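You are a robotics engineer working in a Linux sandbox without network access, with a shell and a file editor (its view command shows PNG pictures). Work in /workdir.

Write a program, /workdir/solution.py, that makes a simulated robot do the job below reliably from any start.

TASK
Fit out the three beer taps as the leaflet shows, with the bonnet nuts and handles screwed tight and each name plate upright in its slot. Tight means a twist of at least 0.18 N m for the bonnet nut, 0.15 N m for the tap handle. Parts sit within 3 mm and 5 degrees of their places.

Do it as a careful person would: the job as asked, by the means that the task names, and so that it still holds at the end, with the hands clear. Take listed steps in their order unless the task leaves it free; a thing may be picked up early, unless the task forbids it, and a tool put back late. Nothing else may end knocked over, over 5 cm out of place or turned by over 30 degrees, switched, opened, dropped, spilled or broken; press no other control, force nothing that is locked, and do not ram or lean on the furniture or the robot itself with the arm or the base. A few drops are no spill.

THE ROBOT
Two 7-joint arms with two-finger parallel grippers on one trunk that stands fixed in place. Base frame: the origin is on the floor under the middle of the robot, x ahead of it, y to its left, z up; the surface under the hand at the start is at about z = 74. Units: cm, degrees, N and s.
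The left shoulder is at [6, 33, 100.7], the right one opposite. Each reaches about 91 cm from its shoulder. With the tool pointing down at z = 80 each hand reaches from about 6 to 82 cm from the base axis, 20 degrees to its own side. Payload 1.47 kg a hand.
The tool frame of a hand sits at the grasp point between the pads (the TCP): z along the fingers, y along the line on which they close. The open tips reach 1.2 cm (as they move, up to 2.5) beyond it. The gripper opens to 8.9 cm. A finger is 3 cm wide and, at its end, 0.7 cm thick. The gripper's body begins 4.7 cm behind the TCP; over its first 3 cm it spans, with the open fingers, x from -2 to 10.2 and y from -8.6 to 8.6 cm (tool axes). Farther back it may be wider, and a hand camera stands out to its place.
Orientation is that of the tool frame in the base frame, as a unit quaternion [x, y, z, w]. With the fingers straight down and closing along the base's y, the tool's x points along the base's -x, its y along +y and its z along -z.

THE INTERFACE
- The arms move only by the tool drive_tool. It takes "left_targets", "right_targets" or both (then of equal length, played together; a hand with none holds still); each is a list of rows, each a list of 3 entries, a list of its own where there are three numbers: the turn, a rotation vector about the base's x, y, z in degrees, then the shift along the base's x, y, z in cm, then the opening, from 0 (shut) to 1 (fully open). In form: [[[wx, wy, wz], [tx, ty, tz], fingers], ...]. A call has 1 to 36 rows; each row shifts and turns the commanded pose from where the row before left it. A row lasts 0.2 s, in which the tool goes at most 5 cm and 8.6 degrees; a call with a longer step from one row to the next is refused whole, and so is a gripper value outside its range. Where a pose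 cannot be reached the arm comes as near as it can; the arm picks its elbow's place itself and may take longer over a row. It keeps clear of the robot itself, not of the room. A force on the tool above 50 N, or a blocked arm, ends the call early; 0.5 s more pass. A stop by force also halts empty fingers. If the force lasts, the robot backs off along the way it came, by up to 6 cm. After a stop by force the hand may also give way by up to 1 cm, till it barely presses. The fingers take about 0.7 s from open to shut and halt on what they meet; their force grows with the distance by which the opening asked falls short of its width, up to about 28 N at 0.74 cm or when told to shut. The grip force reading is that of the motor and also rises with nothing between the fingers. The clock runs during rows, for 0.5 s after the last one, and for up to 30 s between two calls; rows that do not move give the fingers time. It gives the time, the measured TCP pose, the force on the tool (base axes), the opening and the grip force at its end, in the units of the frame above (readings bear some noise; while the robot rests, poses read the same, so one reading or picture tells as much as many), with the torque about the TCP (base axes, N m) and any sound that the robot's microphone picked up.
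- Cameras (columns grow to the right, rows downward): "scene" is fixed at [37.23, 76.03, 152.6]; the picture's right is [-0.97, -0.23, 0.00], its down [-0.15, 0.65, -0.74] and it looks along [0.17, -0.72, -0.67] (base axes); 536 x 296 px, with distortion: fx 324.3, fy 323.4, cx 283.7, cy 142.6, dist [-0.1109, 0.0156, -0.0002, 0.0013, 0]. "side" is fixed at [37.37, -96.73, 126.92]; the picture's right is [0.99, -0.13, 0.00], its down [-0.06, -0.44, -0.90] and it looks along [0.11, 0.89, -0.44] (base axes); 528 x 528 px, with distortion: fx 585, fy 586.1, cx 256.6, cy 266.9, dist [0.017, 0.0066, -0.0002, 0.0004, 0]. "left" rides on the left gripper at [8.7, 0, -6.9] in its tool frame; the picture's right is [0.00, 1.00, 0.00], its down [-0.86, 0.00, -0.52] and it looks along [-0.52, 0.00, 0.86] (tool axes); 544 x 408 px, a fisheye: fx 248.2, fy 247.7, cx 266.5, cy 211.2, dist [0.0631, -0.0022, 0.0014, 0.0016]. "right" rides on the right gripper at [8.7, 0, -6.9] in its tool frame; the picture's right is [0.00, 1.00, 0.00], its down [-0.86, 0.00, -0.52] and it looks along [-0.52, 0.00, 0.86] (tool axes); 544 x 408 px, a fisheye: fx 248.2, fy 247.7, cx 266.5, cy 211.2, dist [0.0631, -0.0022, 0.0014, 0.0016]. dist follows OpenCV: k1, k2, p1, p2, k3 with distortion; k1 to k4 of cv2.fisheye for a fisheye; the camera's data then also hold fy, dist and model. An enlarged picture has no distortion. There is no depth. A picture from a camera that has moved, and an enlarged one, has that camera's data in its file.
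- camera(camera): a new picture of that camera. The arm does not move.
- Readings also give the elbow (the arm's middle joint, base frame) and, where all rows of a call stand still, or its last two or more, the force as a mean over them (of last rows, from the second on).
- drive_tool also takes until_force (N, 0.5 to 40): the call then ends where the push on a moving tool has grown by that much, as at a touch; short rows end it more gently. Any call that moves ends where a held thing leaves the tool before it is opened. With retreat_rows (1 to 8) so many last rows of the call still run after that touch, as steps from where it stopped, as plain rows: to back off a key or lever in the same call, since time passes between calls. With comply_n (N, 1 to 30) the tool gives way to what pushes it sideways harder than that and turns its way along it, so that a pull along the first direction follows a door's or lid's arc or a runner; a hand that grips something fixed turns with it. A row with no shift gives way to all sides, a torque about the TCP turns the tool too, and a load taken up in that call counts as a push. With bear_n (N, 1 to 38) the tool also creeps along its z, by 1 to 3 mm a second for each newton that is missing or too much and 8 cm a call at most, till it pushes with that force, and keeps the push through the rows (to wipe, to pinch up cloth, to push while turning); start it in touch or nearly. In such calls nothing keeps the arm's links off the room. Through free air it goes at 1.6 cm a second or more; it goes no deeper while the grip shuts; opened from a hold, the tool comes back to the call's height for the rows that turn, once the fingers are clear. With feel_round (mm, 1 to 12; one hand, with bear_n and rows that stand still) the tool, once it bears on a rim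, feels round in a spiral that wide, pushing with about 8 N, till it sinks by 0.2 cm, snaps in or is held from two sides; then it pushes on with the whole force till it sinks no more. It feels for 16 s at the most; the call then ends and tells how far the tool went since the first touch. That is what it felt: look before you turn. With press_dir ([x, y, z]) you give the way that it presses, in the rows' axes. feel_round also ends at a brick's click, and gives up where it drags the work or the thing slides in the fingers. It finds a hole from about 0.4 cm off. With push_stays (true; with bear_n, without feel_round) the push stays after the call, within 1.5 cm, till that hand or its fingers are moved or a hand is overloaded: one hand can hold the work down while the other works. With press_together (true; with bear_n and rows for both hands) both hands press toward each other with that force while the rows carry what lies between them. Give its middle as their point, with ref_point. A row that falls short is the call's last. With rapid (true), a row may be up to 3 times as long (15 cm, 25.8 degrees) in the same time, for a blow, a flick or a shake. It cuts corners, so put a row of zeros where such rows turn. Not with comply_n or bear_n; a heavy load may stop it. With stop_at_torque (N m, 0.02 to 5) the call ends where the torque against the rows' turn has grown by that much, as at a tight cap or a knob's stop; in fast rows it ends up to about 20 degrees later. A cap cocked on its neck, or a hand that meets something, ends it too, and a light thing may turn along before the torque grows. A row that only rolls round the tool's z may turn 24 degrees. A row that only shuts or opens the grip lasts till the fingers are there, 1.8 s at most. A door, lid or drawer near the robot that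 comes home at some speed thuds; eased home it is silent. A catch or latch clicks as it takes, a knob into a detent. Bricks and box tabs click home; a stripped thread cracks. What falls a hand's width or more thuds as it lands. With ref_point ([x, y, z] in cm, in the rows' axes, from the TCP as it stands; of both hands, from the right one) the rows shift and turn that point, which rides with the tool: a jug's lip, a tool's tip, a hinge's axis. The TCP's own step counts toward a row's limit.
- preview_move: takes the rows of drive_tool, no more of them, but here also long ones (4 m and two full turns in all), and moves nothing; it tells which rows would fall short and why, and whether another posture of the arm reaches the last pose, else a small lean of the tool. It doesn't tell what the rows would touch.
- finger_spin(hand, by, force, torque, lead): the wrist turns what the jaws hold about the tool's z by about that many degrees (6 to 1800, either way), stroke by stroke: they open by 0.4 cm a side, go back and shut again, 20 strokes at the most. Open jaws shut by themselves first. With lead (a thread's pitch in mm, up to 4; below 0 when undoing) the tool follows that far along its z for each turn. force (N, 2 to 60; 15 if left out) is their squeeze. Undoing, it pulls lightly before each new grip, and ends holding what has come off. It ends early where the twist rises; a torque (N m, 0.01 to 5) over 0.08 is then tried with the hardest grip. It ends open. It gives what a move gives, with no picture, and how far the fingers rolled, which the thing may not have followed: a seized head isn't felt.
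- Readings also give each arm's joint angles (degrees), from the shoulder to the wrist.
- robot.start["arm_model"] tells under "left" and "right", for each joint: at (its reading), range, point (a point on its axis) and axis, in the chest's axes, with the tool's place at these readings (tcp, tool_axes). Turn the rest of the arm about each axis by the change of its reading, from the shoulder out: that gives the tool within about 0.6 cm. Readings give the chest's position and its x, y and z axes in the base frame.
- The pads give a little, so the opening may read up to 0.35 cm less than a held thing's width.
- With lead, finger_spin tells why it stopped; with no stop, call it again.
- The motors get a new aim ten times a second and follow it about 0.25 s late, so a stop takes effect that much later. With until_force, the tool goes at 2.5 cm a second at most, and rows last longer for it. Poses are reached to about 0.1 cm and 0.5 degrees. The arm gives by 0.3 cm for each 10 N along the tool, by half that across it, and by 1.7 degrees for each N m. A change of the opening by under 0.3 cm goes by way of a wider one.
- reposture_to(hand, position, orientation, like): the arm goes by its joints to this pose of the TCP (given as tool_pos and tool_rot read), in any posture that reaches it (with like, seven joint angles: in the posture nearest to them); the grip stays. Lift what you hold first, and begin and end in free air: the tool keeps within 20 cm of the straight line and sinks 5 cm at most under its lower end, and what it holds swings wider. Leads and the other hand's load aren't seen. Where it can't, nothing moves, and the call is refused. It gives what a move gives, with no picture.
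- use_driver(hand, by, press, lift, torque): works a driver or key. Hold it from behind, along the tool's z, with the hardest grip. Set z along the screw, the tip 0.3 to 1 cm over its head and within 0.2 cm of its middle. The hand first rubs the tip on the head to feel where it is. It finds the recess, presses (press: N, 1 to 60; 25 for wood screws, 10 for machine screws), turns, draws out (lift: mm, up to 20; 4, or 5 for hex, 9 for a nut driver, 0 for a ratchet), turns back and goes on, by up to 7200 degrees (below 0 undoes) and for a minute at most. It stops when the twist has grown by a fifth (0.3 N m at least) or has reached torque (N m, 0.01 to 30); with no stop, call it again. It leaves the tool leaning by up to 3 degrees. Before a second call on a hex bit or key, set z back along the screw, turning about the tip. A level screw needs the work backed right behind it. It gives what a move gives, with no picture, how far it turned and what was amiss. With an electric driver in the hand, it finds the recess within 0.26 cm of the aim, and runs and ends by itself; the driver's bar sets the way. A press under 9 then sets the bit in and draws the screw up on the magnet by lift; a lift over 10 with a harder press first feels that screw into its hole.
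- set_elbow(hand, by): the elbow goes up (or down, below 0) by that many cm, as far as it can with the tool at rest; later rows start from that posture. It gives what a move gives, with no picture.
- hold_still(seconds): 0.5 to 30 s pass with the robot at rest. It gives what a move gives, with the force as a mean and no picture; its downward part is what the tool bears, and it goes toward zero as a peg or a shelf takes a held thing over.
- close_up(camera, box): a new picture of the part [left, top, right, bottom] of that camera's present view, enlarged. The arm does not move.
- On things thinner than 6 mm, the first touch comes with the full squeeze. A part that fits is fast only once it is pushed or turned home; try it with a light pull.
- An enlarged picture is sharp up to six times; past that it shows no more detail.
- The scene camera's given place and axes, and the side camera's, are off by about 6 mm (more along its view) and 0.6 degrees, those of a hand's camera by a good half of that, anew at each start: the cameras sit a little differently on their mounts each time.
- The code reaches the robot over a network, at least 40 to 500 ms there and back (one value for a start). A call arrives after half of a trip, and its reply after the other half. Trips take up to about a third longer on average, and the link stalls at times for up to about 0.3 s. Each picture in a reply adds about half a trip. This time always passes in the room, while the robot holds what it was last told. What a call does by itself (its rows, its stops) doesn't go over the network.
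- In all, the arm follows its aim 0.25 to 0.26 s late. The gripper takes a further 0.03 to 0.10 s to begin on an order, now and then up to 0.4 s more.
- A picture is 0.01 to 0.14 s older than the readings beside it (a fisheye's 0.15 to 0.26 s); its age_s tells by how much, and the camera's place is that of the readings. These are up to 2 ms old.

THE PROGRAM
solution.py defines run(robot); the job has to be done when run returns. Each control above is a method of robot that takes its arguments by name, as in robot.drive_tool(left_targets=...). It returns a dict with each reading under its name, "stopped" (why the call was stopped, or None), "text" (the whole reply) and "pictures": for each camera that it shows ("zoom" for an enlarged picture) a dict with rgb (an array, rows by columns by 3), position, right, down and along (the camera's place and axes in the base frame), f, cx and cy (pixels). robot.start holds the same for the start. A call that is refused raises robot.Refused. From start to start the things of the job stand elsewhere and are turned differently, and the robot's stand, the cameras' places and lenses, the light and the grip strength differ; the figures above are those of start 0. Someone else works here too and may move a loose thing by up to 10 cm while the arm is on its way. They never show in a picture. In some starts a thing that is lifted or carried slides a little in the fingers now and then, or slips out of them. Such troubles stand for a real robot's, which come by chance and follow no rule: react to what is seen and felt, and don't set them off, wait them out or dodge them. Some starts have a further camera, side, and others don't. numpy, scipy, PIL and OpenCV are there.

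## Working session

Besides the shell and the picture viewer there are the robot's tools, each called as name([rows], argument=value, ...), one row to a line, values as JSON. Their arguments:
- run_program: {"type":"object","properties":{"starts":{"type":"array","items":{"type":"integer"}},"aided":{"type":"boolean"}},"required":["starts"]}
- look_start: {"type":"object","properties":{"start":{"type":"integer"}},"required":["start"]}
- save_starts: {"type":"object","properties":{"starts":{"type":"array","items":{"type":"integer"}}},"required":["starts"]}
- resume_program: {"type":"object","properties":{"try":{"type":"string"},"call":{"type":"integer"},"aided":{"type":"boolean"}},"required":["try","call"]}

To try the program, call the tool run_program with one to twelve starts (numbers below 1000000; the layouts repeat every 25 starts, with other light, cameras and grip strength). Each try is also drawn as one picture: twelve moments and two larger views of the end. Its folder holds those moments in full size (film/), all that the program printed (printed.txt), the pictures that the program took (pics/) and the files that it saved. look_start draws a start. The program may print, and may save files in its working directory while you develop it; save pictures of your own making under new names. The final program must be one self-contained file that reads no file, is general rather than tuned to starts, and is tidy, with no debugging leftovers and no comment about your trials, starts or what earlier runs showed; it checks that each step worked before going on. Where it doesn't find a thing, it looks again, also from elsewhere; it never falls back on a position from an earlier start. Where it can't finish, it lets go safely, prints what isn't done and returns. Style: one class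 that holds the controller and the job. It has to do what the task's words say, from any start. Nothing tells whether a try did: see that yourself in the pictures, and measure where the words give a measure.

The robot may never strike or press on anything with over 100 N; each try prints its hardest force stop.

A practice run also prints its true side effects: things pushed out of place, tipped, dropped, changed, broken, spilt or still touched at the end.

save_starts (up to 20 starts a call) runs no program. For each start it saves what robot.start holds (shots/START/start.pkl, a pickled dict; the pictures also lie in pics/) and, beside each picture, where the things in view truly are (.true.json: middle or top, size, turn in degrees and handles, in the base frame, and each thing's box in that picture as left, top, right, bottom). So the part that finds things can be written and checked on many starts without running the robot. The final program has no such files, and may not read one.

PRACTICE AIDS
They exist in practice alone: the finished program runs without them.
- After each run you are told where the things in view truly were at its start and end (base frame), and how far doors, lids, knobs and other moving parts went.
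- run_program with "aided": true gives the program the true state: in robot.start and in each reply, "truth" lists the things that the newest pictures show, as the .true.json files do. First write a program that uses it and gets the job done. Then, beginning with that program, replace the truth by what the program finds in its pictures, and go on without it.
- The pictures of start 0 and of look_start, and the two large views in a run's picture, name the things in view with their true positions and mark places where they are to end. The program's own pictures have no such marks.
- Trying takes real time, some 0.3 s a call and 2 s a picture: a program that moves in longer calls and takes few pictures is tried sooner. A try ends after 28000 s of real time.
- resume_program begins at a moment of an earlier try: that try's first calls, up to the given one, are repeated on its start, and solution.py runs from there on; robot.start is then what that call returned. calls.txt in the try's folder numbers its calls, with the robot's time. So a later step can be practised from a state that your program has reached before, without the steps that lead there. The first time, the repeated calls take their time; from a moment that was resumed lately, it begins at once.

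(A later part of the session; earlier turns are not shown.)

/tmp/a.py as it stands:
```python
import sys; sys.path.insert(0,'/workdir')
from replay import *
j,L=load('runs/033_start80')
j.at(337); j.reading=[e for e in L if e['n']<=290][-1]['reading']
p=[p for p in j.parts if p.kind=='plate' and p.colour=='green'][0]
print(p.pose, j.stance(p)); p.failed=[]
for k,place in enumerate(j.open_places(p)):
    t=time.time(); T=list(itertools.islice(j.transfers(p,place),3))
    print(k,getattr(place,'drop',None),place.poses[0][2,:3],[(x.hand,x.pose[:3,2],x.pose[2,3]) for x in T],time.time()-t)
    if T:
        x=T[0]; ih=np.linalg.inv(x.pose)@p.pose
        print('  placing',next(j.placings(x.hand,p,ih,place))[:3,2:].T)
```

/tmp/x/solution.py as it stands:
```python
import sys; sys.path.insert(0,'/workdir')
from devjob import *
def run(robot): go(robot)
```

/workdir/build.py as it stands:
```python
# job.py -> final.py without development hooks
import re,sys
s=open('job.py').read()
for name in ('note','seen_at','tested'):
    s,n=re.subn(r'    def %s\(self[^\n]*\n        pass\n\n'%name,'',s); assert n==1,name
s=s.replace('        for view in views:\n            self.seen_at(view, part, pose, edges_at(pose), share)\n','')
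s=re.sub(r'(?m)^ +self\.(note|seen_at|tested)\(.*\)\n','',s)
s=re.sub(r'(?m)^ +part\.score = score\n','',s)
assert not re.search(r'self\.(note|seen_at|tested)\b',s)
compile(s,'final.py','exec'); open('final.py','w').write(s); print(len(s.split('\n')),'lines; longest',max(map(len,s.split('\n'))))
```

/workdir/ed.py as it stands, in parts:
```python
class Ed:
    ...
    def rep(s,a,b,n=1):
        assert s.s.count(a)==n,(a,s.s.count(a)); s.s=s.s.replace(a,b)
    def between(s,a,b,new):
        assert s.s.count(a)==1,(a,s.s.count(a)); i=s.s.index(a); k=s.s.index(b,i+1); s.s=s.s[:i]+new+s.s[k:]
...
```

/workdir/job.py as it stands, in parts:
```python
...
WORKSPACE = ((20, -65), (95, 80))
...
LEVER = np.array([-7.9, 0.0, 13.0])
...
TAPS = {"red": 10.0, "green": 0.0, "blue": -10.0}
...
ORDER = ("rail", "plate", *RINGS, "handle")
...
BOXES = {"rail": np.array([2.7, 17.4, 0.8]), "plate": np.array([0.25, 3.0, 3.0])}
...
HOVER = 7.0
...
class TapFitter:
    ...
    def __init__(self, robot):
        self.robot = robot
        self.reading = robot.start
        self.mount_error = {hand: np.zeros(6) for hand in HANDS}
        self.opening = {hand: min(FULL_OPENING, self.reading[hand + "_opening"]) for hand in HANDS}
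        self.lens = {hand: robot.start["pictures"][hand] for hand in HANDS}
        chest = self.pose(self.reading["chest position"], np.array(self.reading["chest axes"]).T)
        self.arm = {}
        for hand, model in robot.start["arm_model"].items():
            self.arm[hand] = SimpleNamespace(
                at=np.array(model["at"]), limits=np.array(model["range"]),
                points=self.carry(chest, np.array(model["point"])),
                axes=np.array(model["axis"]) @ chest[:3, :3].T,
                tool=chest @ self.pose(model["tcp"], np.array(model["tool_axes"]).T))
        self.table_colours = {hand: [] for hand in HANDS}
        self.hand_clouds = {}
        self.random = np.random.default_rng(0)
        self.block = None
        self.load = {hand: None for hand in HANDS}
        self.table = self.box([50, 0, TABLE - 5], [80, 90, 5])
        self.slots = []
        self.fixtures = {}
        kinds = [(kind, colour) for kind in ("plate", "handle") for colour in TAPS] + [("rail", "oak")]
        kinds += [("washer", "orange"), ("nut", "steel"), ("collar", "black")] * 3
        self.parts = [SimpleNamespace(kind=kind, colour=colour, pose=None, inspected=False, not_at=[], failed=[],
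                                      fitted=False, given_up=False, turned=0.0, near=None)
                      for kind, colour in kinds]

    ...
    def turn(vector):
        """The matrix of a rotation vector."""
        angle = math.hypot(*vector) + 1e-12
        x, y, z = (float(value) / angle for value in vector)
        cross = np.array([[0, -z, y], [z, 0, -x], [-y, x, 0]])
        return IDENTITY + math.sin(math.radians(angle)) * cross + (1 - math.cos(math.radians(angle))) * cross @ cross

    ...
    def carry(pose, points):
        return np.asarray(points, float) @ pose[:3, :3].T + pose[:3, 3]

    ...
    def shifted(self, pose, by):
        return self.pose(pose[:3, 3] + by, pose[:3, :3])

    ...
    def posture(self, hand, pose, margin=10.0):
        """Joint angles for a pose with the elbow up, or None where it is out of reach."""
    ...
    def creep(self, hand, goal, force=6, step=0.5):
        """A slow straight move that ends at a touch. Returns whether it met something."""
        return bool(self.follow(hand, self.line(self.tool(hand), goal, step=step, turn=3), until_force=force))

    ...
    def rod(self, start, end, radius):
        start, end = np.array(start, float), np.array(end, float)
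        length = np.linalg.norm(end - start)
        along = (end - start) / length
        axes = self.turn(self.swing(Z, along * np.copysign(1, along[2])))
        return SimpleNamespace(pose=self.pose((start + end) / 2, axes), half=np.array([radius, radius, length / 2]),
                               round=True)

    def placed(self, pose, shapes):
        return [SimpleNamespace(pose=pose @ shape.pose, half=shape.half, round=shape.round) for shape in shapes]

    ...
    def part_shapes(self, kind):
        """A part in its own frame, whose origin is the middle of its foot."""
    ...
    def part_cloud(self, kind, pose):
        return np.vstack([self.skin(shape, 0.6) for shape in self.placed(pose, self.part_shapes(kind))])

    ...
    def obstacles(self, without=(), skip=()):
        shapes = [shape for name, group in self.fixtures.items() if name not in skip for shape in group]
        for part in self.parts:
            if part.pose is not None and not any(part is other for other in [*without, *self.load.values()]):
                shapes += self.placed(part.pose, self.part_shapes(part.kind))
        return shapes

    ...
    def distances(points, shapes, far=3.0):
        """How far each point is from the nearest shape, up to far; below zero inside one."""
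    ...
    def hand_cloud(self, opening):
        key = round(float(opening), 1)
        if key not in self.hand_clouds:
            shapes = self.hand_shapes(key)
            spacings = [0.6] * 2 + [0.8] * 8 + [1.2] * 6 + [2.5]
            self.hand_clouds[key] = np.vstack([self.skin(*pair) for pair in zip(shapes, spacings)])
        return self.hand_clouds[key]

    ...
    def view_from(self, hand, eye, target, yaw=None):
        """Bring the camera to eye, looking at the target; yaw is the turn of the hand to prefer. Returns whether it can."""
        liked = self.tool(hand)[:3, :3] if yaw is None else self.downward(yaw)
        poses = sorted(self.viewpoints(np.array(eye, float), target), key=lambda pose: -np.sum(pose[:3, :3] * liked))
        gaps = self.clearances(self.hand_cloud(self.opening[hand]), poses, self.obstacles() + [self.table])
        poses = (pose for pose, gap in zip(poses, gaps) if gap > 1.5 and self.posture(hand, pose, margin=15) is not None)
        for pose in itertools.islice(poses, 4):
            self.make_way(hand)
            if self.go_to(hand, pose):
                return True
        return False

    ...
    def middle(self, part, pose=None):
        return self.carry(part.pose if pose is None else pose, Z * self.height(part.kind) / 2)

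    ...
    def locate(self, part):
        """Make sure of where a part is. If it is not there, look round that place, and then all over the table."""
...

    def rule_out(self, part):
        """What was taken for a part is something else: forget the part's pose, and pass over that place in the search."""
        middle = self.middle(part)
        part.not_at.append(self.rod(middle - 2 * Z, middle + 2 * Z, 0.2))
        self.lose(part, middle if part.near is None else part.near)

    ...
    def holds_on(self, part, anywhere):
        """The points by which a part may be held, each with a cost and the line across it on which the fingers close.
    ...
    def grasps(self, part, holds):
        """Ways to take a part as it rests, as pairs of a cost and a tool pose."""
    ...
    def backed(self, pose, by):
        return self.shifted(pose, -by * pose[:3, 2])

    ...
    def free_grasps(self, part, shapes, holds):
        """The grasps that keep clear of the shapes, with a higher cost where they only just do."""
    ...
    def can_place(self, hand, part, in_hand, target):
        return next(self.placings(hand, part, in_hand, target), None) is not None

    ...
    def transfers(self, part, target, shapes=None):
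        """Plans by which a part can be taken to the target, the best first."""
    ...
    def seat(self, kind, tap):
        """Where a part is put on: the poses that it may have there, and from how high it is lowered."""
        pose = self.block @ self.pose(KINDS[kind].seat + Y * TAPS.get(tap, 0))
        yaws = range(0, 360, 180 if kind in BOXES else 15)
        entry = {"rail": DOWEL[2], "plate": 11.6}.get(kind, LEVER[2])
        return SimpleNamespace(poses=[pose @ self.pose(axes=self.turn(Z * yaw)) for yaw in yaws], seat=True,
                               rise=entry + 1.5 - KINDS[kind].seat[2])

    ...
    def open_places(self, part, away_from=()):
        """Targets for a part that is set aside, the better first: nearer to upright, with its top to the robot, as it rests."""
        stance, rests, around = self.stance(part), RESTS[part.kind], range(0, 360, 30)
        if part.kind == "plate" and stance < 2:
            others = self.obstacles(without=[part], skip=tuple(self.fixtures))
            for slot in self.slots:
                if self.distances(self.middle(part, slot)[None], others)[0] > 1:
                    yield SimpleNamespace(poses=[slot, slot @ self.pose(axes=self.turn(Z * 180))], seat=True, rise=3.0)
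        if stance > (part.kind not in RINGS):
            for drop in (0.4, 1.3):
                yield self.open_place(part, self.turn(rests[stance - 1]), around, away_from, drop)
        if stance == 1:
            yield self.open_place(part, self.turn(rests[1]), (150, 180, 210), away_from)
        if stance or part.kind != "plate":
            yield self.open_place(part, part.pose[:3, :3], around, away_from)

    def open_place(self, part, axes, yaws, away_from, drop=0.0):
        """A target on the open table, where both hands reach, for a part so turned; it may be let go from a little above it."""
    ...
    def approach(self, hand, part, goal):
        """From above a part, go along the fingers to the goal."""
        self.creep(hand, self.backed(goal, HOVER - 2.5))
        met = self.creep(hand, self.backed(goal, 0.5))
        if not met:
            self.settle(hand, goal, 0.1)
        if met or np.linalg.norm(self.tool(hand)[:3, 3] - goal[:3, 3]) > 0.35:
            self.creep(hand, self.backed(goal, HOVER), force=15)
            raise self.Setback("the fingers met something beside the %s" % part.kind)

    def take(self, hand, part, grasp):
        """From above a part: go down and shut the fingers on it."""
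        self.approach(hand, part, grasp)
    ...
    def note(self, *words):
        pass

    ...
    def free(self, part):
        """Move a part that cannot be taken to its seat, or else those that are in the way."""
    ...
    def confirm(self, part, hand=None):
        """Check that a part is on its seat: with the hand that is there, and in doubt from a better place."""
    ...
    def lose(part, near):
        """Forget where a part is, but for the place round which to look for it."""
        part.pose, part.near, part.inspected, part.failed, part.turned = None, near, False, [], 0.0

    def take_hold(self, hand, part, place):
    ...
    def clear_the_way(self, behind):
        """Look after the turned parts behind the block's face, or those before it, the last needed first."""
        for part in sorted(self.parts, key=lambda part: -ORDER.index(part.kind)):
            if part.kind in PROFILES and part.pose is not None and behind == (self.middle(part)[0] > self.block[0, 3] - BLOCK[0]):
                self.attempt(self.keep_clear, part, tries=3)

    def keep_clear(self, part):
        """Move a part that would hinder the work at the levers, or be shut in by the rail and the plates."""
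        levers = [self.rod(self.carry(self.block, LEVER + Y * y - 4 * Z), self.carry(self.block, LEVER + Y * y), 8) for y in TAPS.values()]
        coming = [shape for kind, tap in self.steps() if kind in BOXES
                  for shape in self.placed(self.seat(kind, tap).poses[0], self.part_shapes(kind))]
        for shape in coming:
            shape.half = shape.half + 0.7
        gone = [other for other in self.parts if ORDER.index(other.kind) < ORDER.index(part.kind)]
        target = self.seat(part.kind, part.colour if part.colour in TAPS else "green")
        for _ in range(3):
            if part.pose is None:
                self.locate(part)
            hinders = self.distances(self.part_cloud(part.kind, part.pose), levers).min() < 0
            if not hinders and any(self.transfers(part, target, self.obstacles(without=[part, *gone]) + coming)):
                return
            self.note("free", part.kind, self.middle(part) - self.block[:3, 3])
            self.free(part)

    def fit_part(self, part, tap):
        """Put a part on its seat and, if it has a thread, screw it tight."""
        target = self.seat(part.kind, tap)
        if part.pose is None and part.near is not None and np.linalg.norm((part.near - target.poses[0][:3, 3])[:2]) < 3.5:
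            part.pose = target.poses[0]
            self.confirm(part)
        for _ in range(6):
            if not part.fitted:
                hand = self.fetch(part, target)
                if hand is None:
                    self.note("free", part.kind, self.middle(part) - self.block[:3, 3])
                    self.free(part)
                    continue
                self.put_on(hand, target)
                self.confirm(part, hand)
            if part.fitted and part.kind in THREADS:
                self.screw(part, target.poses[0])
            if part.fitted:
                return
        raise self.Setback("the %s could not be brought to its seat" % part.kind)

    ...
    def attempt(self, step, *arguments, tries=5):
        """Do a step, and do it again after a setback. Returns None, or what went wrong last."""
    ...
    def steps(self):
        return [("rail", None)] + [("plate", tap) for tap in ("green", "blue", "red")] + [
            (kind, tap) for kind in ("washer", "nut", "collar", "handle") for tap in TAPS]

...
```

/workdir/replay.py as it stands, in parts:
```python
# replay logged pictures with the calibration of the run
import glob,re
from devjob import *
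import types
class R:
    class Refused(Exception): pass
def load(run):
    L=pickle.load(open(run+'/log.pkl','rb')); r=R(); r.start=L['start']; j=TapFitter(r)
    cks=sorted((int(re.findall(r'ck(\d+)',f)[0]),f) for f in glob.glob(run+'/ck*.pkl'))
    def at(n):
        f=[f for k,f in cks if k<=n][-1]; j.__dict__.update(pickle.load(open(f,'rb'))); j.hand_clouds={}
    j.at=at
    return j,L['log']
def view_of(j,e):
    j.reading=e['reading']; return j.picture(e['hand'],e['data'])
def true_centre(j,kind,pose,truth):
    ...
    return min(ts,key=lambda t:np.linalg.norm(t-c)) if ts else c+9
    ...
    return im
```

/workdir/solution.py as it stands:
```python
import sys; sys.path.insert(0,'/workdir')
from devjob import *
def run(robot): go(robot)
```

```bash
cd /workdir && cat >> /tmp/a.py <<'E'
sh=j.obstacles(without=[p]); fg=j.free_grasps(p,sh,j.holds_on(p,True))
print(len(j.grasps(p,j.holds_on(p,True))),len(fg))
place=list(j.open_places(p))[1]
print(np.array([j.middle(p,q) for q in place.poses[:6]]))
for c,g in fg:
    if abs(g[2,2])<0.8:
        ih=np.linalg.inv(g)@p.pose; T=place.poses[0]@np.linalg.inv(ih)
        cl=j.hand_cloud(7.1)
        print(round(c,1),g[:3,2],g[:3,0],'->',T[:3,2],'low',round((cl@T[2,:3]).min()+T[2,3]-74,2),[j.posture(h,g) is not None for h in HANDS],[j.can_place(h,p,ih,place) for h in HANDS])
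E
python3 /tmp/a.py | tail -70; cat t31.py
```

```text
[[ -1.    -0.    -0.03  41.92]
 [ -0.03  -0.     1.   -14.66]
 [ -0.     1.     0.    76.9 ]
 [  0.     0.     0.     1.  ]] 2
0 0.4 [-1.  0.  0.] [] 1.1767652034759521
1 1.3 [-1.  0.  0.] [] 1.1634371280670166
2 0.0 [-0.  1.  0.] [('right', array([-0.,  0., -1.]), np.float64(77.70402323293744)), ('left', array([-0.,  0., -1.]), np.float64(77.70402323293744)), ('right', array([-0.,  0., -1.]), np.float64(77.70402323293744))] 0.31265687942504883
  placing [[ -0.     0.    -1.  ]
 [ 41.78 -17.08  77.81]]
100 60
[[41.68 -2.08 75.55]
 [41.68 -2.08 75.55]
 [41.68 -2.08 75.55]
 [41.68 -2.08 75.55]
 [41.68 -2.08 75.55]
 [41.68 -2.08 75.55]]
4.2 [ 0.71  0.02 -0.71] [-0.71 -0.01 -0.71] -> [-0.   -0.71  0.7 ] low -22.58 [True, True] [False, False]
5.5 [ 0.71  0.02 -0.71] [-0.71 -0.01 -0.71] -> [-0.   -0.71  0.7 ] low -22.08 [True, True] [False, False]
5.5 [ 0.71  0.02 -0.71] [-0.71 -0.01 -0.71] -> [-0.   -0.71  0.7 ] low -23.08 [True, True] [False, False]
6.5 [ 0.71  0.02 -0.71] [-0.71 -0.01 -0.71] -> [-0.   -0.71  0.7 ] low -21.68 [True, True] [False, False]
6.5 [ 0.71  0.02 -0.71] [-0.71 -0.01 -0.71] -> [-0.   -0.71  0.7 ] low -23.48 [True, True] [False, False]
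5.2 [ 0.71  0.02 -0.71] [0.71 0.01 0.71] -> [ 0.   -0.71  0.7 ] low -22.58 [True, True] [False, False]
6.5 [ 0.71  0.02 -0.71] [0.71 0.01 0.71] -> [ 0.   -0.71  0.7 ] low -23.08 [True, True] [False, False]
6.5 [ 0.71  0.02 -0.71] [0.71 0.01 0.71] -> [ 0.   -0.71  0.7 ] low -22.08 [True, True] [False, False]
7.5 [ 0.71  0.02 -0.71] [0.71 0.01 0.71] -> [ 0.   -0.71  0.7 ] low -23.48 [True, True] [False, False]
7.5 [ 0.71  0.02 -0.71] [0.71 0.01 0.71] -> [ 0.   -0.71  0.7 ] low -21.68 [True, True] [False, False]
6.1 [ 0.82  0.02 -0.57] [0.57 0.01 0.82] -> [ 0.   -0.58  0.82] low -25.17 [True, True] [False, False]
7.3 [ 0.82  0.02 -0.57] [0.57 0.01 0.82] -> [ 0.   -0.58  0.82] low -25.67 [True, True] [False, False]
7.3 [ 0.82  0.02 -0.57] [0.57 0.01 0.82] -> [ 0.   -0.58  0.82] low -24.67 [True, True] [False, False]
8.3 [ 0.82  0.02 -0.57] [0.57 0.01 0.82] -> [ 0.   -0.58  0.82] low -26.07 [True, True] [False, False]
8.3 [ 0.82  0.02 -0.57] [0.57 0.01 0.82] -> [ 0.   -0.58  0.82] low -24.27 [True, True] [False, False]
from t16 import *
class S2(S):
    def put_down(s,hand,target):
        p=s.load[hand]; h=s.tool(hand); Sim.put_down(s,hand,target); s.note('down',hand[0],'st',s.stance(p),rel(s,p),'drop',target.drop)
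    def take(s,hand,part,grasp):
        s.note('take',hand[0],'lean %.0f'%np.degrees(np.arccos(-grasp[2,2]))); S.take(s,hand,part,grasp)
    def put_on(s,hand,target):
        S.put_on(s,hand,target); s.note('on','lean %.0f'%np.degrees(np.arccos(-s.tool(hand)[2,2])))
import os
BOX=eval(os.environ.get('BOX','-28,12,-35,20')); LAY=eval(os.environ.get('LAY','0,7,10,14,2,1,19,13'))
def case(n,kind,rest,seed):
    rng=np.random.default_rng(seed); j=world(n,S2); j.survey(); t0=time.time()
    steps=j.steps(); k=[i for i,s in enumerate(steps) if s[0]==kind][rng.integers(3)]
    for kd,tap in steps[:k]:
        p=j.choose_part(kd,tap); 
        if kd=='plate': j.slots.append(p.pose)
        p.pose=j.seat(kd,tap).poses[0]; p.fitted=True
    tap=steps[k][1]; p=j.choose_part(kind,tap)
    if kind=='plate': j.slots.append(p.pose)
    while True:
        at=j.carry(j.block,[rng.uniform(*BOX[:2]),rng.uniform(*BOX[2:]),0]); p.pose=None; p.near=at
        pose=j.stood(p,j.turn(Z*rng.uniform(0,360))@j.turn(RESTS[kind][rest]),j.grounded(at,p))
        if j.distances(j.part_cloud(kind,pose)+Z*.05,j.obstacles()).min()>0: break
    p.pose=pose; r0=(j.middle(p)-j.block[:3,3]).round(); c0=j.robot.clock
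    tr=j.attempt(j.fit_part,p,tap,tries=2)
    print('OK  ' if not tr else 'FAIL',n,kind,rest,seed,r0,pose[:2,2].round(1),f'{time.time()-t0:.0f}s sim {j.robot.clock-c0:.0f}',' | '.join(j.notes).replace('array','').replace('withdraw False','').replace('SETBACK there is no way to take the','NOWAY')[:260],flush=True); return j
if __name__=='__main__':
    kind,rest=sys.argv[1],int(sys.argv[2])
    for seed in range(int(sys.argv[3]),int(sys.argv[4])): case(LAY[seed%len(LAY)],kind,rest,seed)
```

```bash
cd /workdir && cat ed.py | head -30; python3 - <<'E'
from ed import Ed
with Ed() as e:
    e.rep('''            for drop in (0.4, 1.3):
                yield self.open_place(part, self.turn(rests[stance - 1]), around, away_from, drop)''',
'''            for drop, flip in itertools.product((0.4, 1.3), (0, 180) if part.kind == "plate" else (0,)):
                yield self.open_place(part, self.turn(rests[stance - 1]) @ self.turn(Z * flip), around, away_from, drop)''')
    e.rep('''fitted=False, given_up=False, turned=0.0, near=None)''','''fitted=False, given_up=False, doubted=False, turned=0.0, near=None)''')
    e.rep('''    def rule_out(self, part):''','''    def clear_doubts(self):
        """Look for the parts that are lost or may have moved, so that the hands can keep clear of them."""
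        for part in self.parts:
            if part.doubted and not part.fitted:
                self.attempt(self.locate, part, tries=2)
            part.doubted = False

    def rule_out(self, part):''')
    e.rep('''        part.pose, part.near, part.inspected, part.failed, part.turned = None, near, False, [], 0.0
''','''        part.pose, part.near, part.inspected, part.doubted, part.failed, part.turned = None, near, False, True, [], 0.0
''')
    e.rep('''            self.creep(hand, self.backed(goal, HOVER), force=15)
            raise''','''            self.creep(hand, self.backed(goal, HOVER), force=15)
            for other in self.parts if len(part.failed) > 1 else []:
                if other.pose is not None and np.linalg.norm(self.middle(other) - goal[:3, 3]) < 15:
                    other.doubted, other.inspected = True, False
            raise''')
    e.between('''    def keep_clear(self, part):''','''    def fit_part(self, part, tap):''','''    def keep_clear(self, part):
        """Move a part that would hinder the work at the levers, or be shut in by the rail and the plates."""
        self.clear_doubts()
        for _ in range(3):
            if part.pose is None:
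                self.locate(part)
            if self.can_stay(part):
                return
            self.note("free", part.kind, self.middle(part) - self.block[:3, 3])
            self.free(part)

    def can_stay(self, part):
        """Whether a part is clear of the levers and can be taken when its turn comes, even if it is a little off."""
        levers = [self.rod(self.carry(self.block, LEVER + Y * y - 4 * Z), self.carry(self.block, LEVER + Y * y), 8) for y in TAPS.values()]
        shapes = [shape for kind, tap in self.steps() if kind in BOXES
                  for shape in self.placed(self.seat(kind, tap).poses[0], self.part_shapes(kind))]
        for shape in shapes:
            shape.half = shape.half + 0.7
        shapes += self.obstacles(without=[part] + [other for other in self.parts if ORDER.index(other.kind) < ORDER.index(part.kind)])
        target = self.seat(part.kind, part.colour if part.colour in TAPS else "green")
        pose, verdict = part.pose, self.distances(self.part_cloud(part.kind, part.pose), levers).min() > 0
        for way in (X, -X, Y, -Y):
            part.pose = self.shifted(pose, 0.5 * way)
            verdict = verdict and any(self.transfers(part, target, shapes))
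        part.pose = pose
        return verdict

''')
    e.rep('''            self.confirm(part)
        for _ in range(6):''','''            self.confirm(part)
        self.clear_doubts()
        for _ in range(6):''')
    e.rep('''        for part in self.parts:
            if part.pose is None:
                self.attempt(self.locate, part, tries=1)
        self.clear_the_way(behind=True)''','''        for part in self.parts:
            part.doubted = part.pose is None
        self.clear_doubts()
        self.clear_the_way(behind=True)''')
    e.rep('''if gap > 1.5 and self.posture(hand, pose, margin=15) is not None)''','''
                 if gap > 1.5 and pose[0, 3] > WORKSPACE[0][0] - 2 and self.posture(hand, pose, margin=15) is not None)''')
E
grep -n -B2 -A2 "WORKSPACE\[0\]\[0\] - 2" job.py; sed -i 's/zip(poses, gaps) $/zip(poses, gaps)/' job.py; sed -n '/def face/,/def inspect/p' job.py; sed -n '/def posture/,/def line/p' job.py; cat world.py | head -90
```

```text
class Ed:
    def __init__(s,f='/workdir/job.py'): s.f=f; s.s=open(f).read()
    def rep(s,a,b,n=1):
        assert s.s.count(a)==n,(a,s.s.count(a)); s.s=s.s.replace(a,b)
    def between(s,a,b,new):
        assert s.s.count(a)==1,(a,s.s.count(a)); i=s.s.index(a); k=s.s.index(b,i+1); s.s=s.s[:i]+new+s.s[k:]
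    def __enter__(s): return s
    def __exit__(s,t,*a):
        if t is None: compile(s.s,s.f,'exec'); open(s.f,'w').write(s.s)
964-        gaps = self.clearances(self.hand_cloud(self.opening[hand]), poses, self.obstacles() + [self.table])
965-        poses = (pose for pose, gap in zip(poses, gaps) 
966:                 if gap > 1.5 and pose[0, 3] > WORKSPACE[0][0] - 2 and self.posture(hand, pose, margin=15) is not None)
967-        for pose in itertools.islice(poses, 4):
968-            self.make_way(hand)
    def face(self, part, unlike=()):
        """Bring a camera to a place with a clear view of a resting part, unlike the views given. Returns its hand, or None."""
        centre, shapes = self.middle(part), self.obstacles(without=[part])
        cloud = self.part_cloud(part.kind, part.pose)
        cloud = cloud[::len(cloud) // 25 + 1]
        options = []
        for reach, slope, bearing in itertools.product((17, 26), (40, 55, 70, 82), range(0, 360, 30)):
            sight = self.turn(Z * bearing) @ self.turn(Y * -slope)[:, 0]
            eye = centre + (reach + KINDS[part.kind].view - 3) * sight
            rays = cloud + np.arange(1, 22, 0.4)[:, None, None] * self.unit(eye - cloud)
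            worth = 3 * np.mean(self.distances(rays.reshape(-1, 3), shapes).reshape(rays.shape[:2]).min(0) > 0.35)
            worth += (part.kind == "plate") * min(abs(sight @ part.pose[:3, 0]), 0.55) * 2 - reach / 30 - abs(slope - 65) / 100
            worth -= sum(5 * max(0, sight @ self.unit(view.eye - centre) - 0.8) for view in unlike)
            for hand in HANDS:
                stretch = np.linalg.norm(eye - self.arm[hand].points[1])
                options.append((worth - max(0, stretch - 55) / 20 - self.is_parked(hand) / 5, hand, eye))
        for _, hand, eye in sorted(options, key=lambda option: -option[0])[:80]:
            if self.view_from(hand, eye, centre):
                self.call("hold_still", seconds=0.5)
                return hand
        return None

    def inspect(self, part):
    def posture(self, hand, pose, margin=10.0):
        """Joint angles for a pose with the elbow up, or None where it is out of reach."""
        arm = self.arm[hand]
        out = pose[:3, 3] - WRIST_BACK * pose[:3, 2] - arm.points[1]
        if not 24 < np.linalg.norm(out) < REACH + WRIST_ASIDE:
            return None
        angles = np.array([np.degrees(np.arctan2(out[1], out[0])) * arm.axes[0, 2], 0, 0, 95, 0, 70, 0])
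        tool, _, axes = self.forward(hand, angles)
        swung = self.turn(self.swing(tool[:3, 2], pose[:3, 2])) @ tool[:3, :3]
        angles[6] = self.turn_of(swung.T @ pose[:3, :3])[2] * np.sign(axes[6] @ tool[:3, 2])
        angles = self.solve(hand, pose, angles, rounds=14, elbow_pull=0.1)
        if angles is not None:
            angles[6] = (angles[6] + 180) % 360 - 180
        return angles if self.within_limits(hand, angles, margin) else None

    def line(self, start, end, extra_twist=0, step=4.5, turn=8.0):
# offline planning sandbox from the truth, with a kinematic fake robot
from off import *
import copy,traceback
C=pickle.load(open('/workdir/cal.pkl','rb')); P=pickle.load(open('/workdir/parts.pkl','rb'))
START=pickle.load(open('/workdir/runs/020_start4/log.pkl','rb'))['start']
class Fake:
    class Refused(Exception): pass
    def __init__(s): s.start=START; s.q={h:np.array(START[h+'_joint angles'],float) for h in HANDS}; s.op={h:8.88 for h in HANDS}; s.clock=0; s.short=0
    def reply(s,stopped=None):
        r=dict(stopped=stopped,clock=round(s.clock,1),text='')
        for h in HANDS:
            T=s.j.forward(h,s.q[h])[0]; p=s.j.load[h]
            r.update({h+'_tool_pos':T[:3,3].tolist(),h+'_tool_rot':Rotation.from_matrix(T[:3,:3]).as_quat().tolist(),h+'_joint angles':s.q[h].tolist(),h+'_opening':max(s.op[h],p.width if p else 0),h+'_force':[0,0,0],h+'_wrist_torque':[0,0,0]})
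        return r
    def drive_tool(s,**a):
        h='left' if 'left_targets' in a else 'right'; T=s.j.forward(h,s.q[h])[0]; s.clock+=.9
        for w,t,f in a[h+'_targets']:
            assert np.linalg.norm(t)<=5.001 and (np.linalg.norm(w)<=8.6 or abs(np.dot(w,T[:3,2]))>.999*np.linalg.norm(w)),(w,t)
            T=s.j.nudged(T,t,w); s.op[h]=f*8.88; s.clock+=.2; q=s.q[h]
            for k in range(12):
                tool,pts,ax=s.j.forward(h,q); e=np.r_[(T[:3,3]-tool[:3,3])/20,np.radians(s.j.turn_of(T@np.linalg.inv(tool)))]
                J=np.vstack([np.cross(ax,tool[:3,3]-pts).T/20,ax.T]); q=np.clip(q+np.degrees(J.T@np.linalg.solve(J@J.T+2e-3*np.eye(6),e)),*s.j.arm[h].limits.T)
                if abs(e).max()<2e-4: break
            s.q[h]=q
        return s.reply()
    def reposture_to(s,hand,like,**a): s.q[hand]=np.array(like); s.clock+=5; s.j.notes.append('R'); return s.reply()
    def hold_still(s,seconds): s.clock+=seconds; return s.reply()
class Sim(TapFitter):
    def measure(s,views,part,any_way=False): return True
    def portrait(s,hand,part): return SimpleNamespace(eye=s.carry(s.tool(hand),MOUNT))
    def search_views(s,near): s.note('LOOK_FOR'); return []
    def creep(s,hand,goal,force=6,step=.5): return TapFitter.creep(s,hand,s.shifted(goal,Z*.65*(force==2.5)),force,step)
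    def measure_held(s,*a,**k): return 0
    def confirm(s,part,hand=None): part.fitted=True
    def note(s,*w):
        if w[0]=='SETBACK':
            if not isinstance(w[2],s.Setback): traceback.print_exc()
            w=w[:2]
        s.notes.append(' '.join(map(str,w)))
def world(n,cls=Sim):
    r=Fake(); j=cls(r); r.j=j; j.notes=[]; j.reading=r.reply(); parts,fx=copy.deepcopy(P[n])
    tr=TR[str(n)]; errs=[]
    for p,q in zip(j.parts,parts):
        c=centre(j,q); t=min((t for t in tr if t['name']==NAME[q.kind]),key=lambda t:np.linalg.norm(np.array(t['centre'])-c))
        p.pose=j.shifted(q.pose,np.array(t['centre'])-c)
        if q.kind in('rail','plate'): p.pose[:3,:3]=j.turn(Z*((t['yaw']+180)%180-90))
    j.block=j.pose([*(nominal(n)[:2]-[.1,0]),74])
    j.fixtures={'taps':j.placed(j.block,j.tap_shapes()),'leaflet':fx['leaflet'],'boards':[fx['boards'][0],j.box([*fx['boards'][1].pose[:2,3],74.3],RACK)],
      'pegs':j.placed(j.shifted(fx['boards'][0].pose,-.45*Z),[j.rod(PEG*i*[1,1,0],PEG*[i,i,1],.9) for i in(-1,0,1)]),
      'rack':[x for p in j.parts if p.kind=='plate' for x in j.placed(p.pose,[j.box(Z*.7,[.8,3.6,.7])])]}
    return j
def rel(j,p): return (j.middle(p)-j.block[:3,3])[:2].round(1)
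```

```bash
cd /workdir && (timeout 560 python3 t16.py 10 5 1 3 7 > /tmp/o1.txt 2>&1 &) ; timeout 560 python3 t16.py 24 15 23 0 2 > /tmp/o2.txt 2>&1; sleep 5; cat /tmp/o1.txt /tmp/o2.txt | sed 's/ | R//g' | cut -c1-420
```

```text
10 172s sim 796 free handle [ 2.75 18.7   4.7 ] | down handle [-26.   6.] | free handle [ 4.75 49.5   1.2 ] | down handle [-20.  30.] | free rail [-6.65  5.9   0.8 ] | drag False -> [-6.7  5.9] | withdraw False -> [-6.7  5.9] | blockers [('nut', ([-17.,  -2.,   1.])), ('washer', ([-18.,  22.,   0.])), ('collar', ([-19.,  16.,   0.]))] | down nut [-14. -36.] | down washer [-26. -36.] | down collar [-26. -30.] | free r
5 146s sim 686 free handle [4.35 9.9  4.7 ] | down handle [-23.  21.] | free handle [-15.85  13.4    4.7 ] | down handle [-26.   3.] | free washer [-6.05 -6.    0.4 ] | drag True -> [-16.5  -6. ] | free washer [-3.75  3.4   0.4 ] | drag False -> [-3.8  3.4] | withdraw False -> [-3.8  3.4] | blockers [('handle', ([-26.,   3.,   5.]))] | down handle [-26.  -9.] | free washer [-3.75  3.4   0.4 ] | drag True -> [-16.3   
1 63s sim 490 free handle [ 4.15 21.5   1.3 ] | down handle [-14.  21.] | free washer [-12.85   9.7    0.4 ] | drag True -> [-17.2  10.9]
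24 118s sim 472 free handle [-12.15  -4.4    4.7 ] | down handle [-26.   0.]
15 61s sim 508 free handle [ 8.25 23.9   1.2 ] | down handle [-17. -21.]
23 100s sim 529 free nut [ 5.15 -5.2   1.  ] | down nut [-17. -21.] | free handle [-8.75 17.3   4.7 ] | down handle [-23. -15.] | free handle [-7.25  7.5   4.7 ] | down handle [-26.  -3.]
0 77s sim 490 free washer [-10.85 -12.1    0.4 ] | drag True -> [-13.3 -16.4]
2 71s sim 518 free washer [-6.15  5.7   0.4 ] | drag True -> [-15.6   5.7]
```

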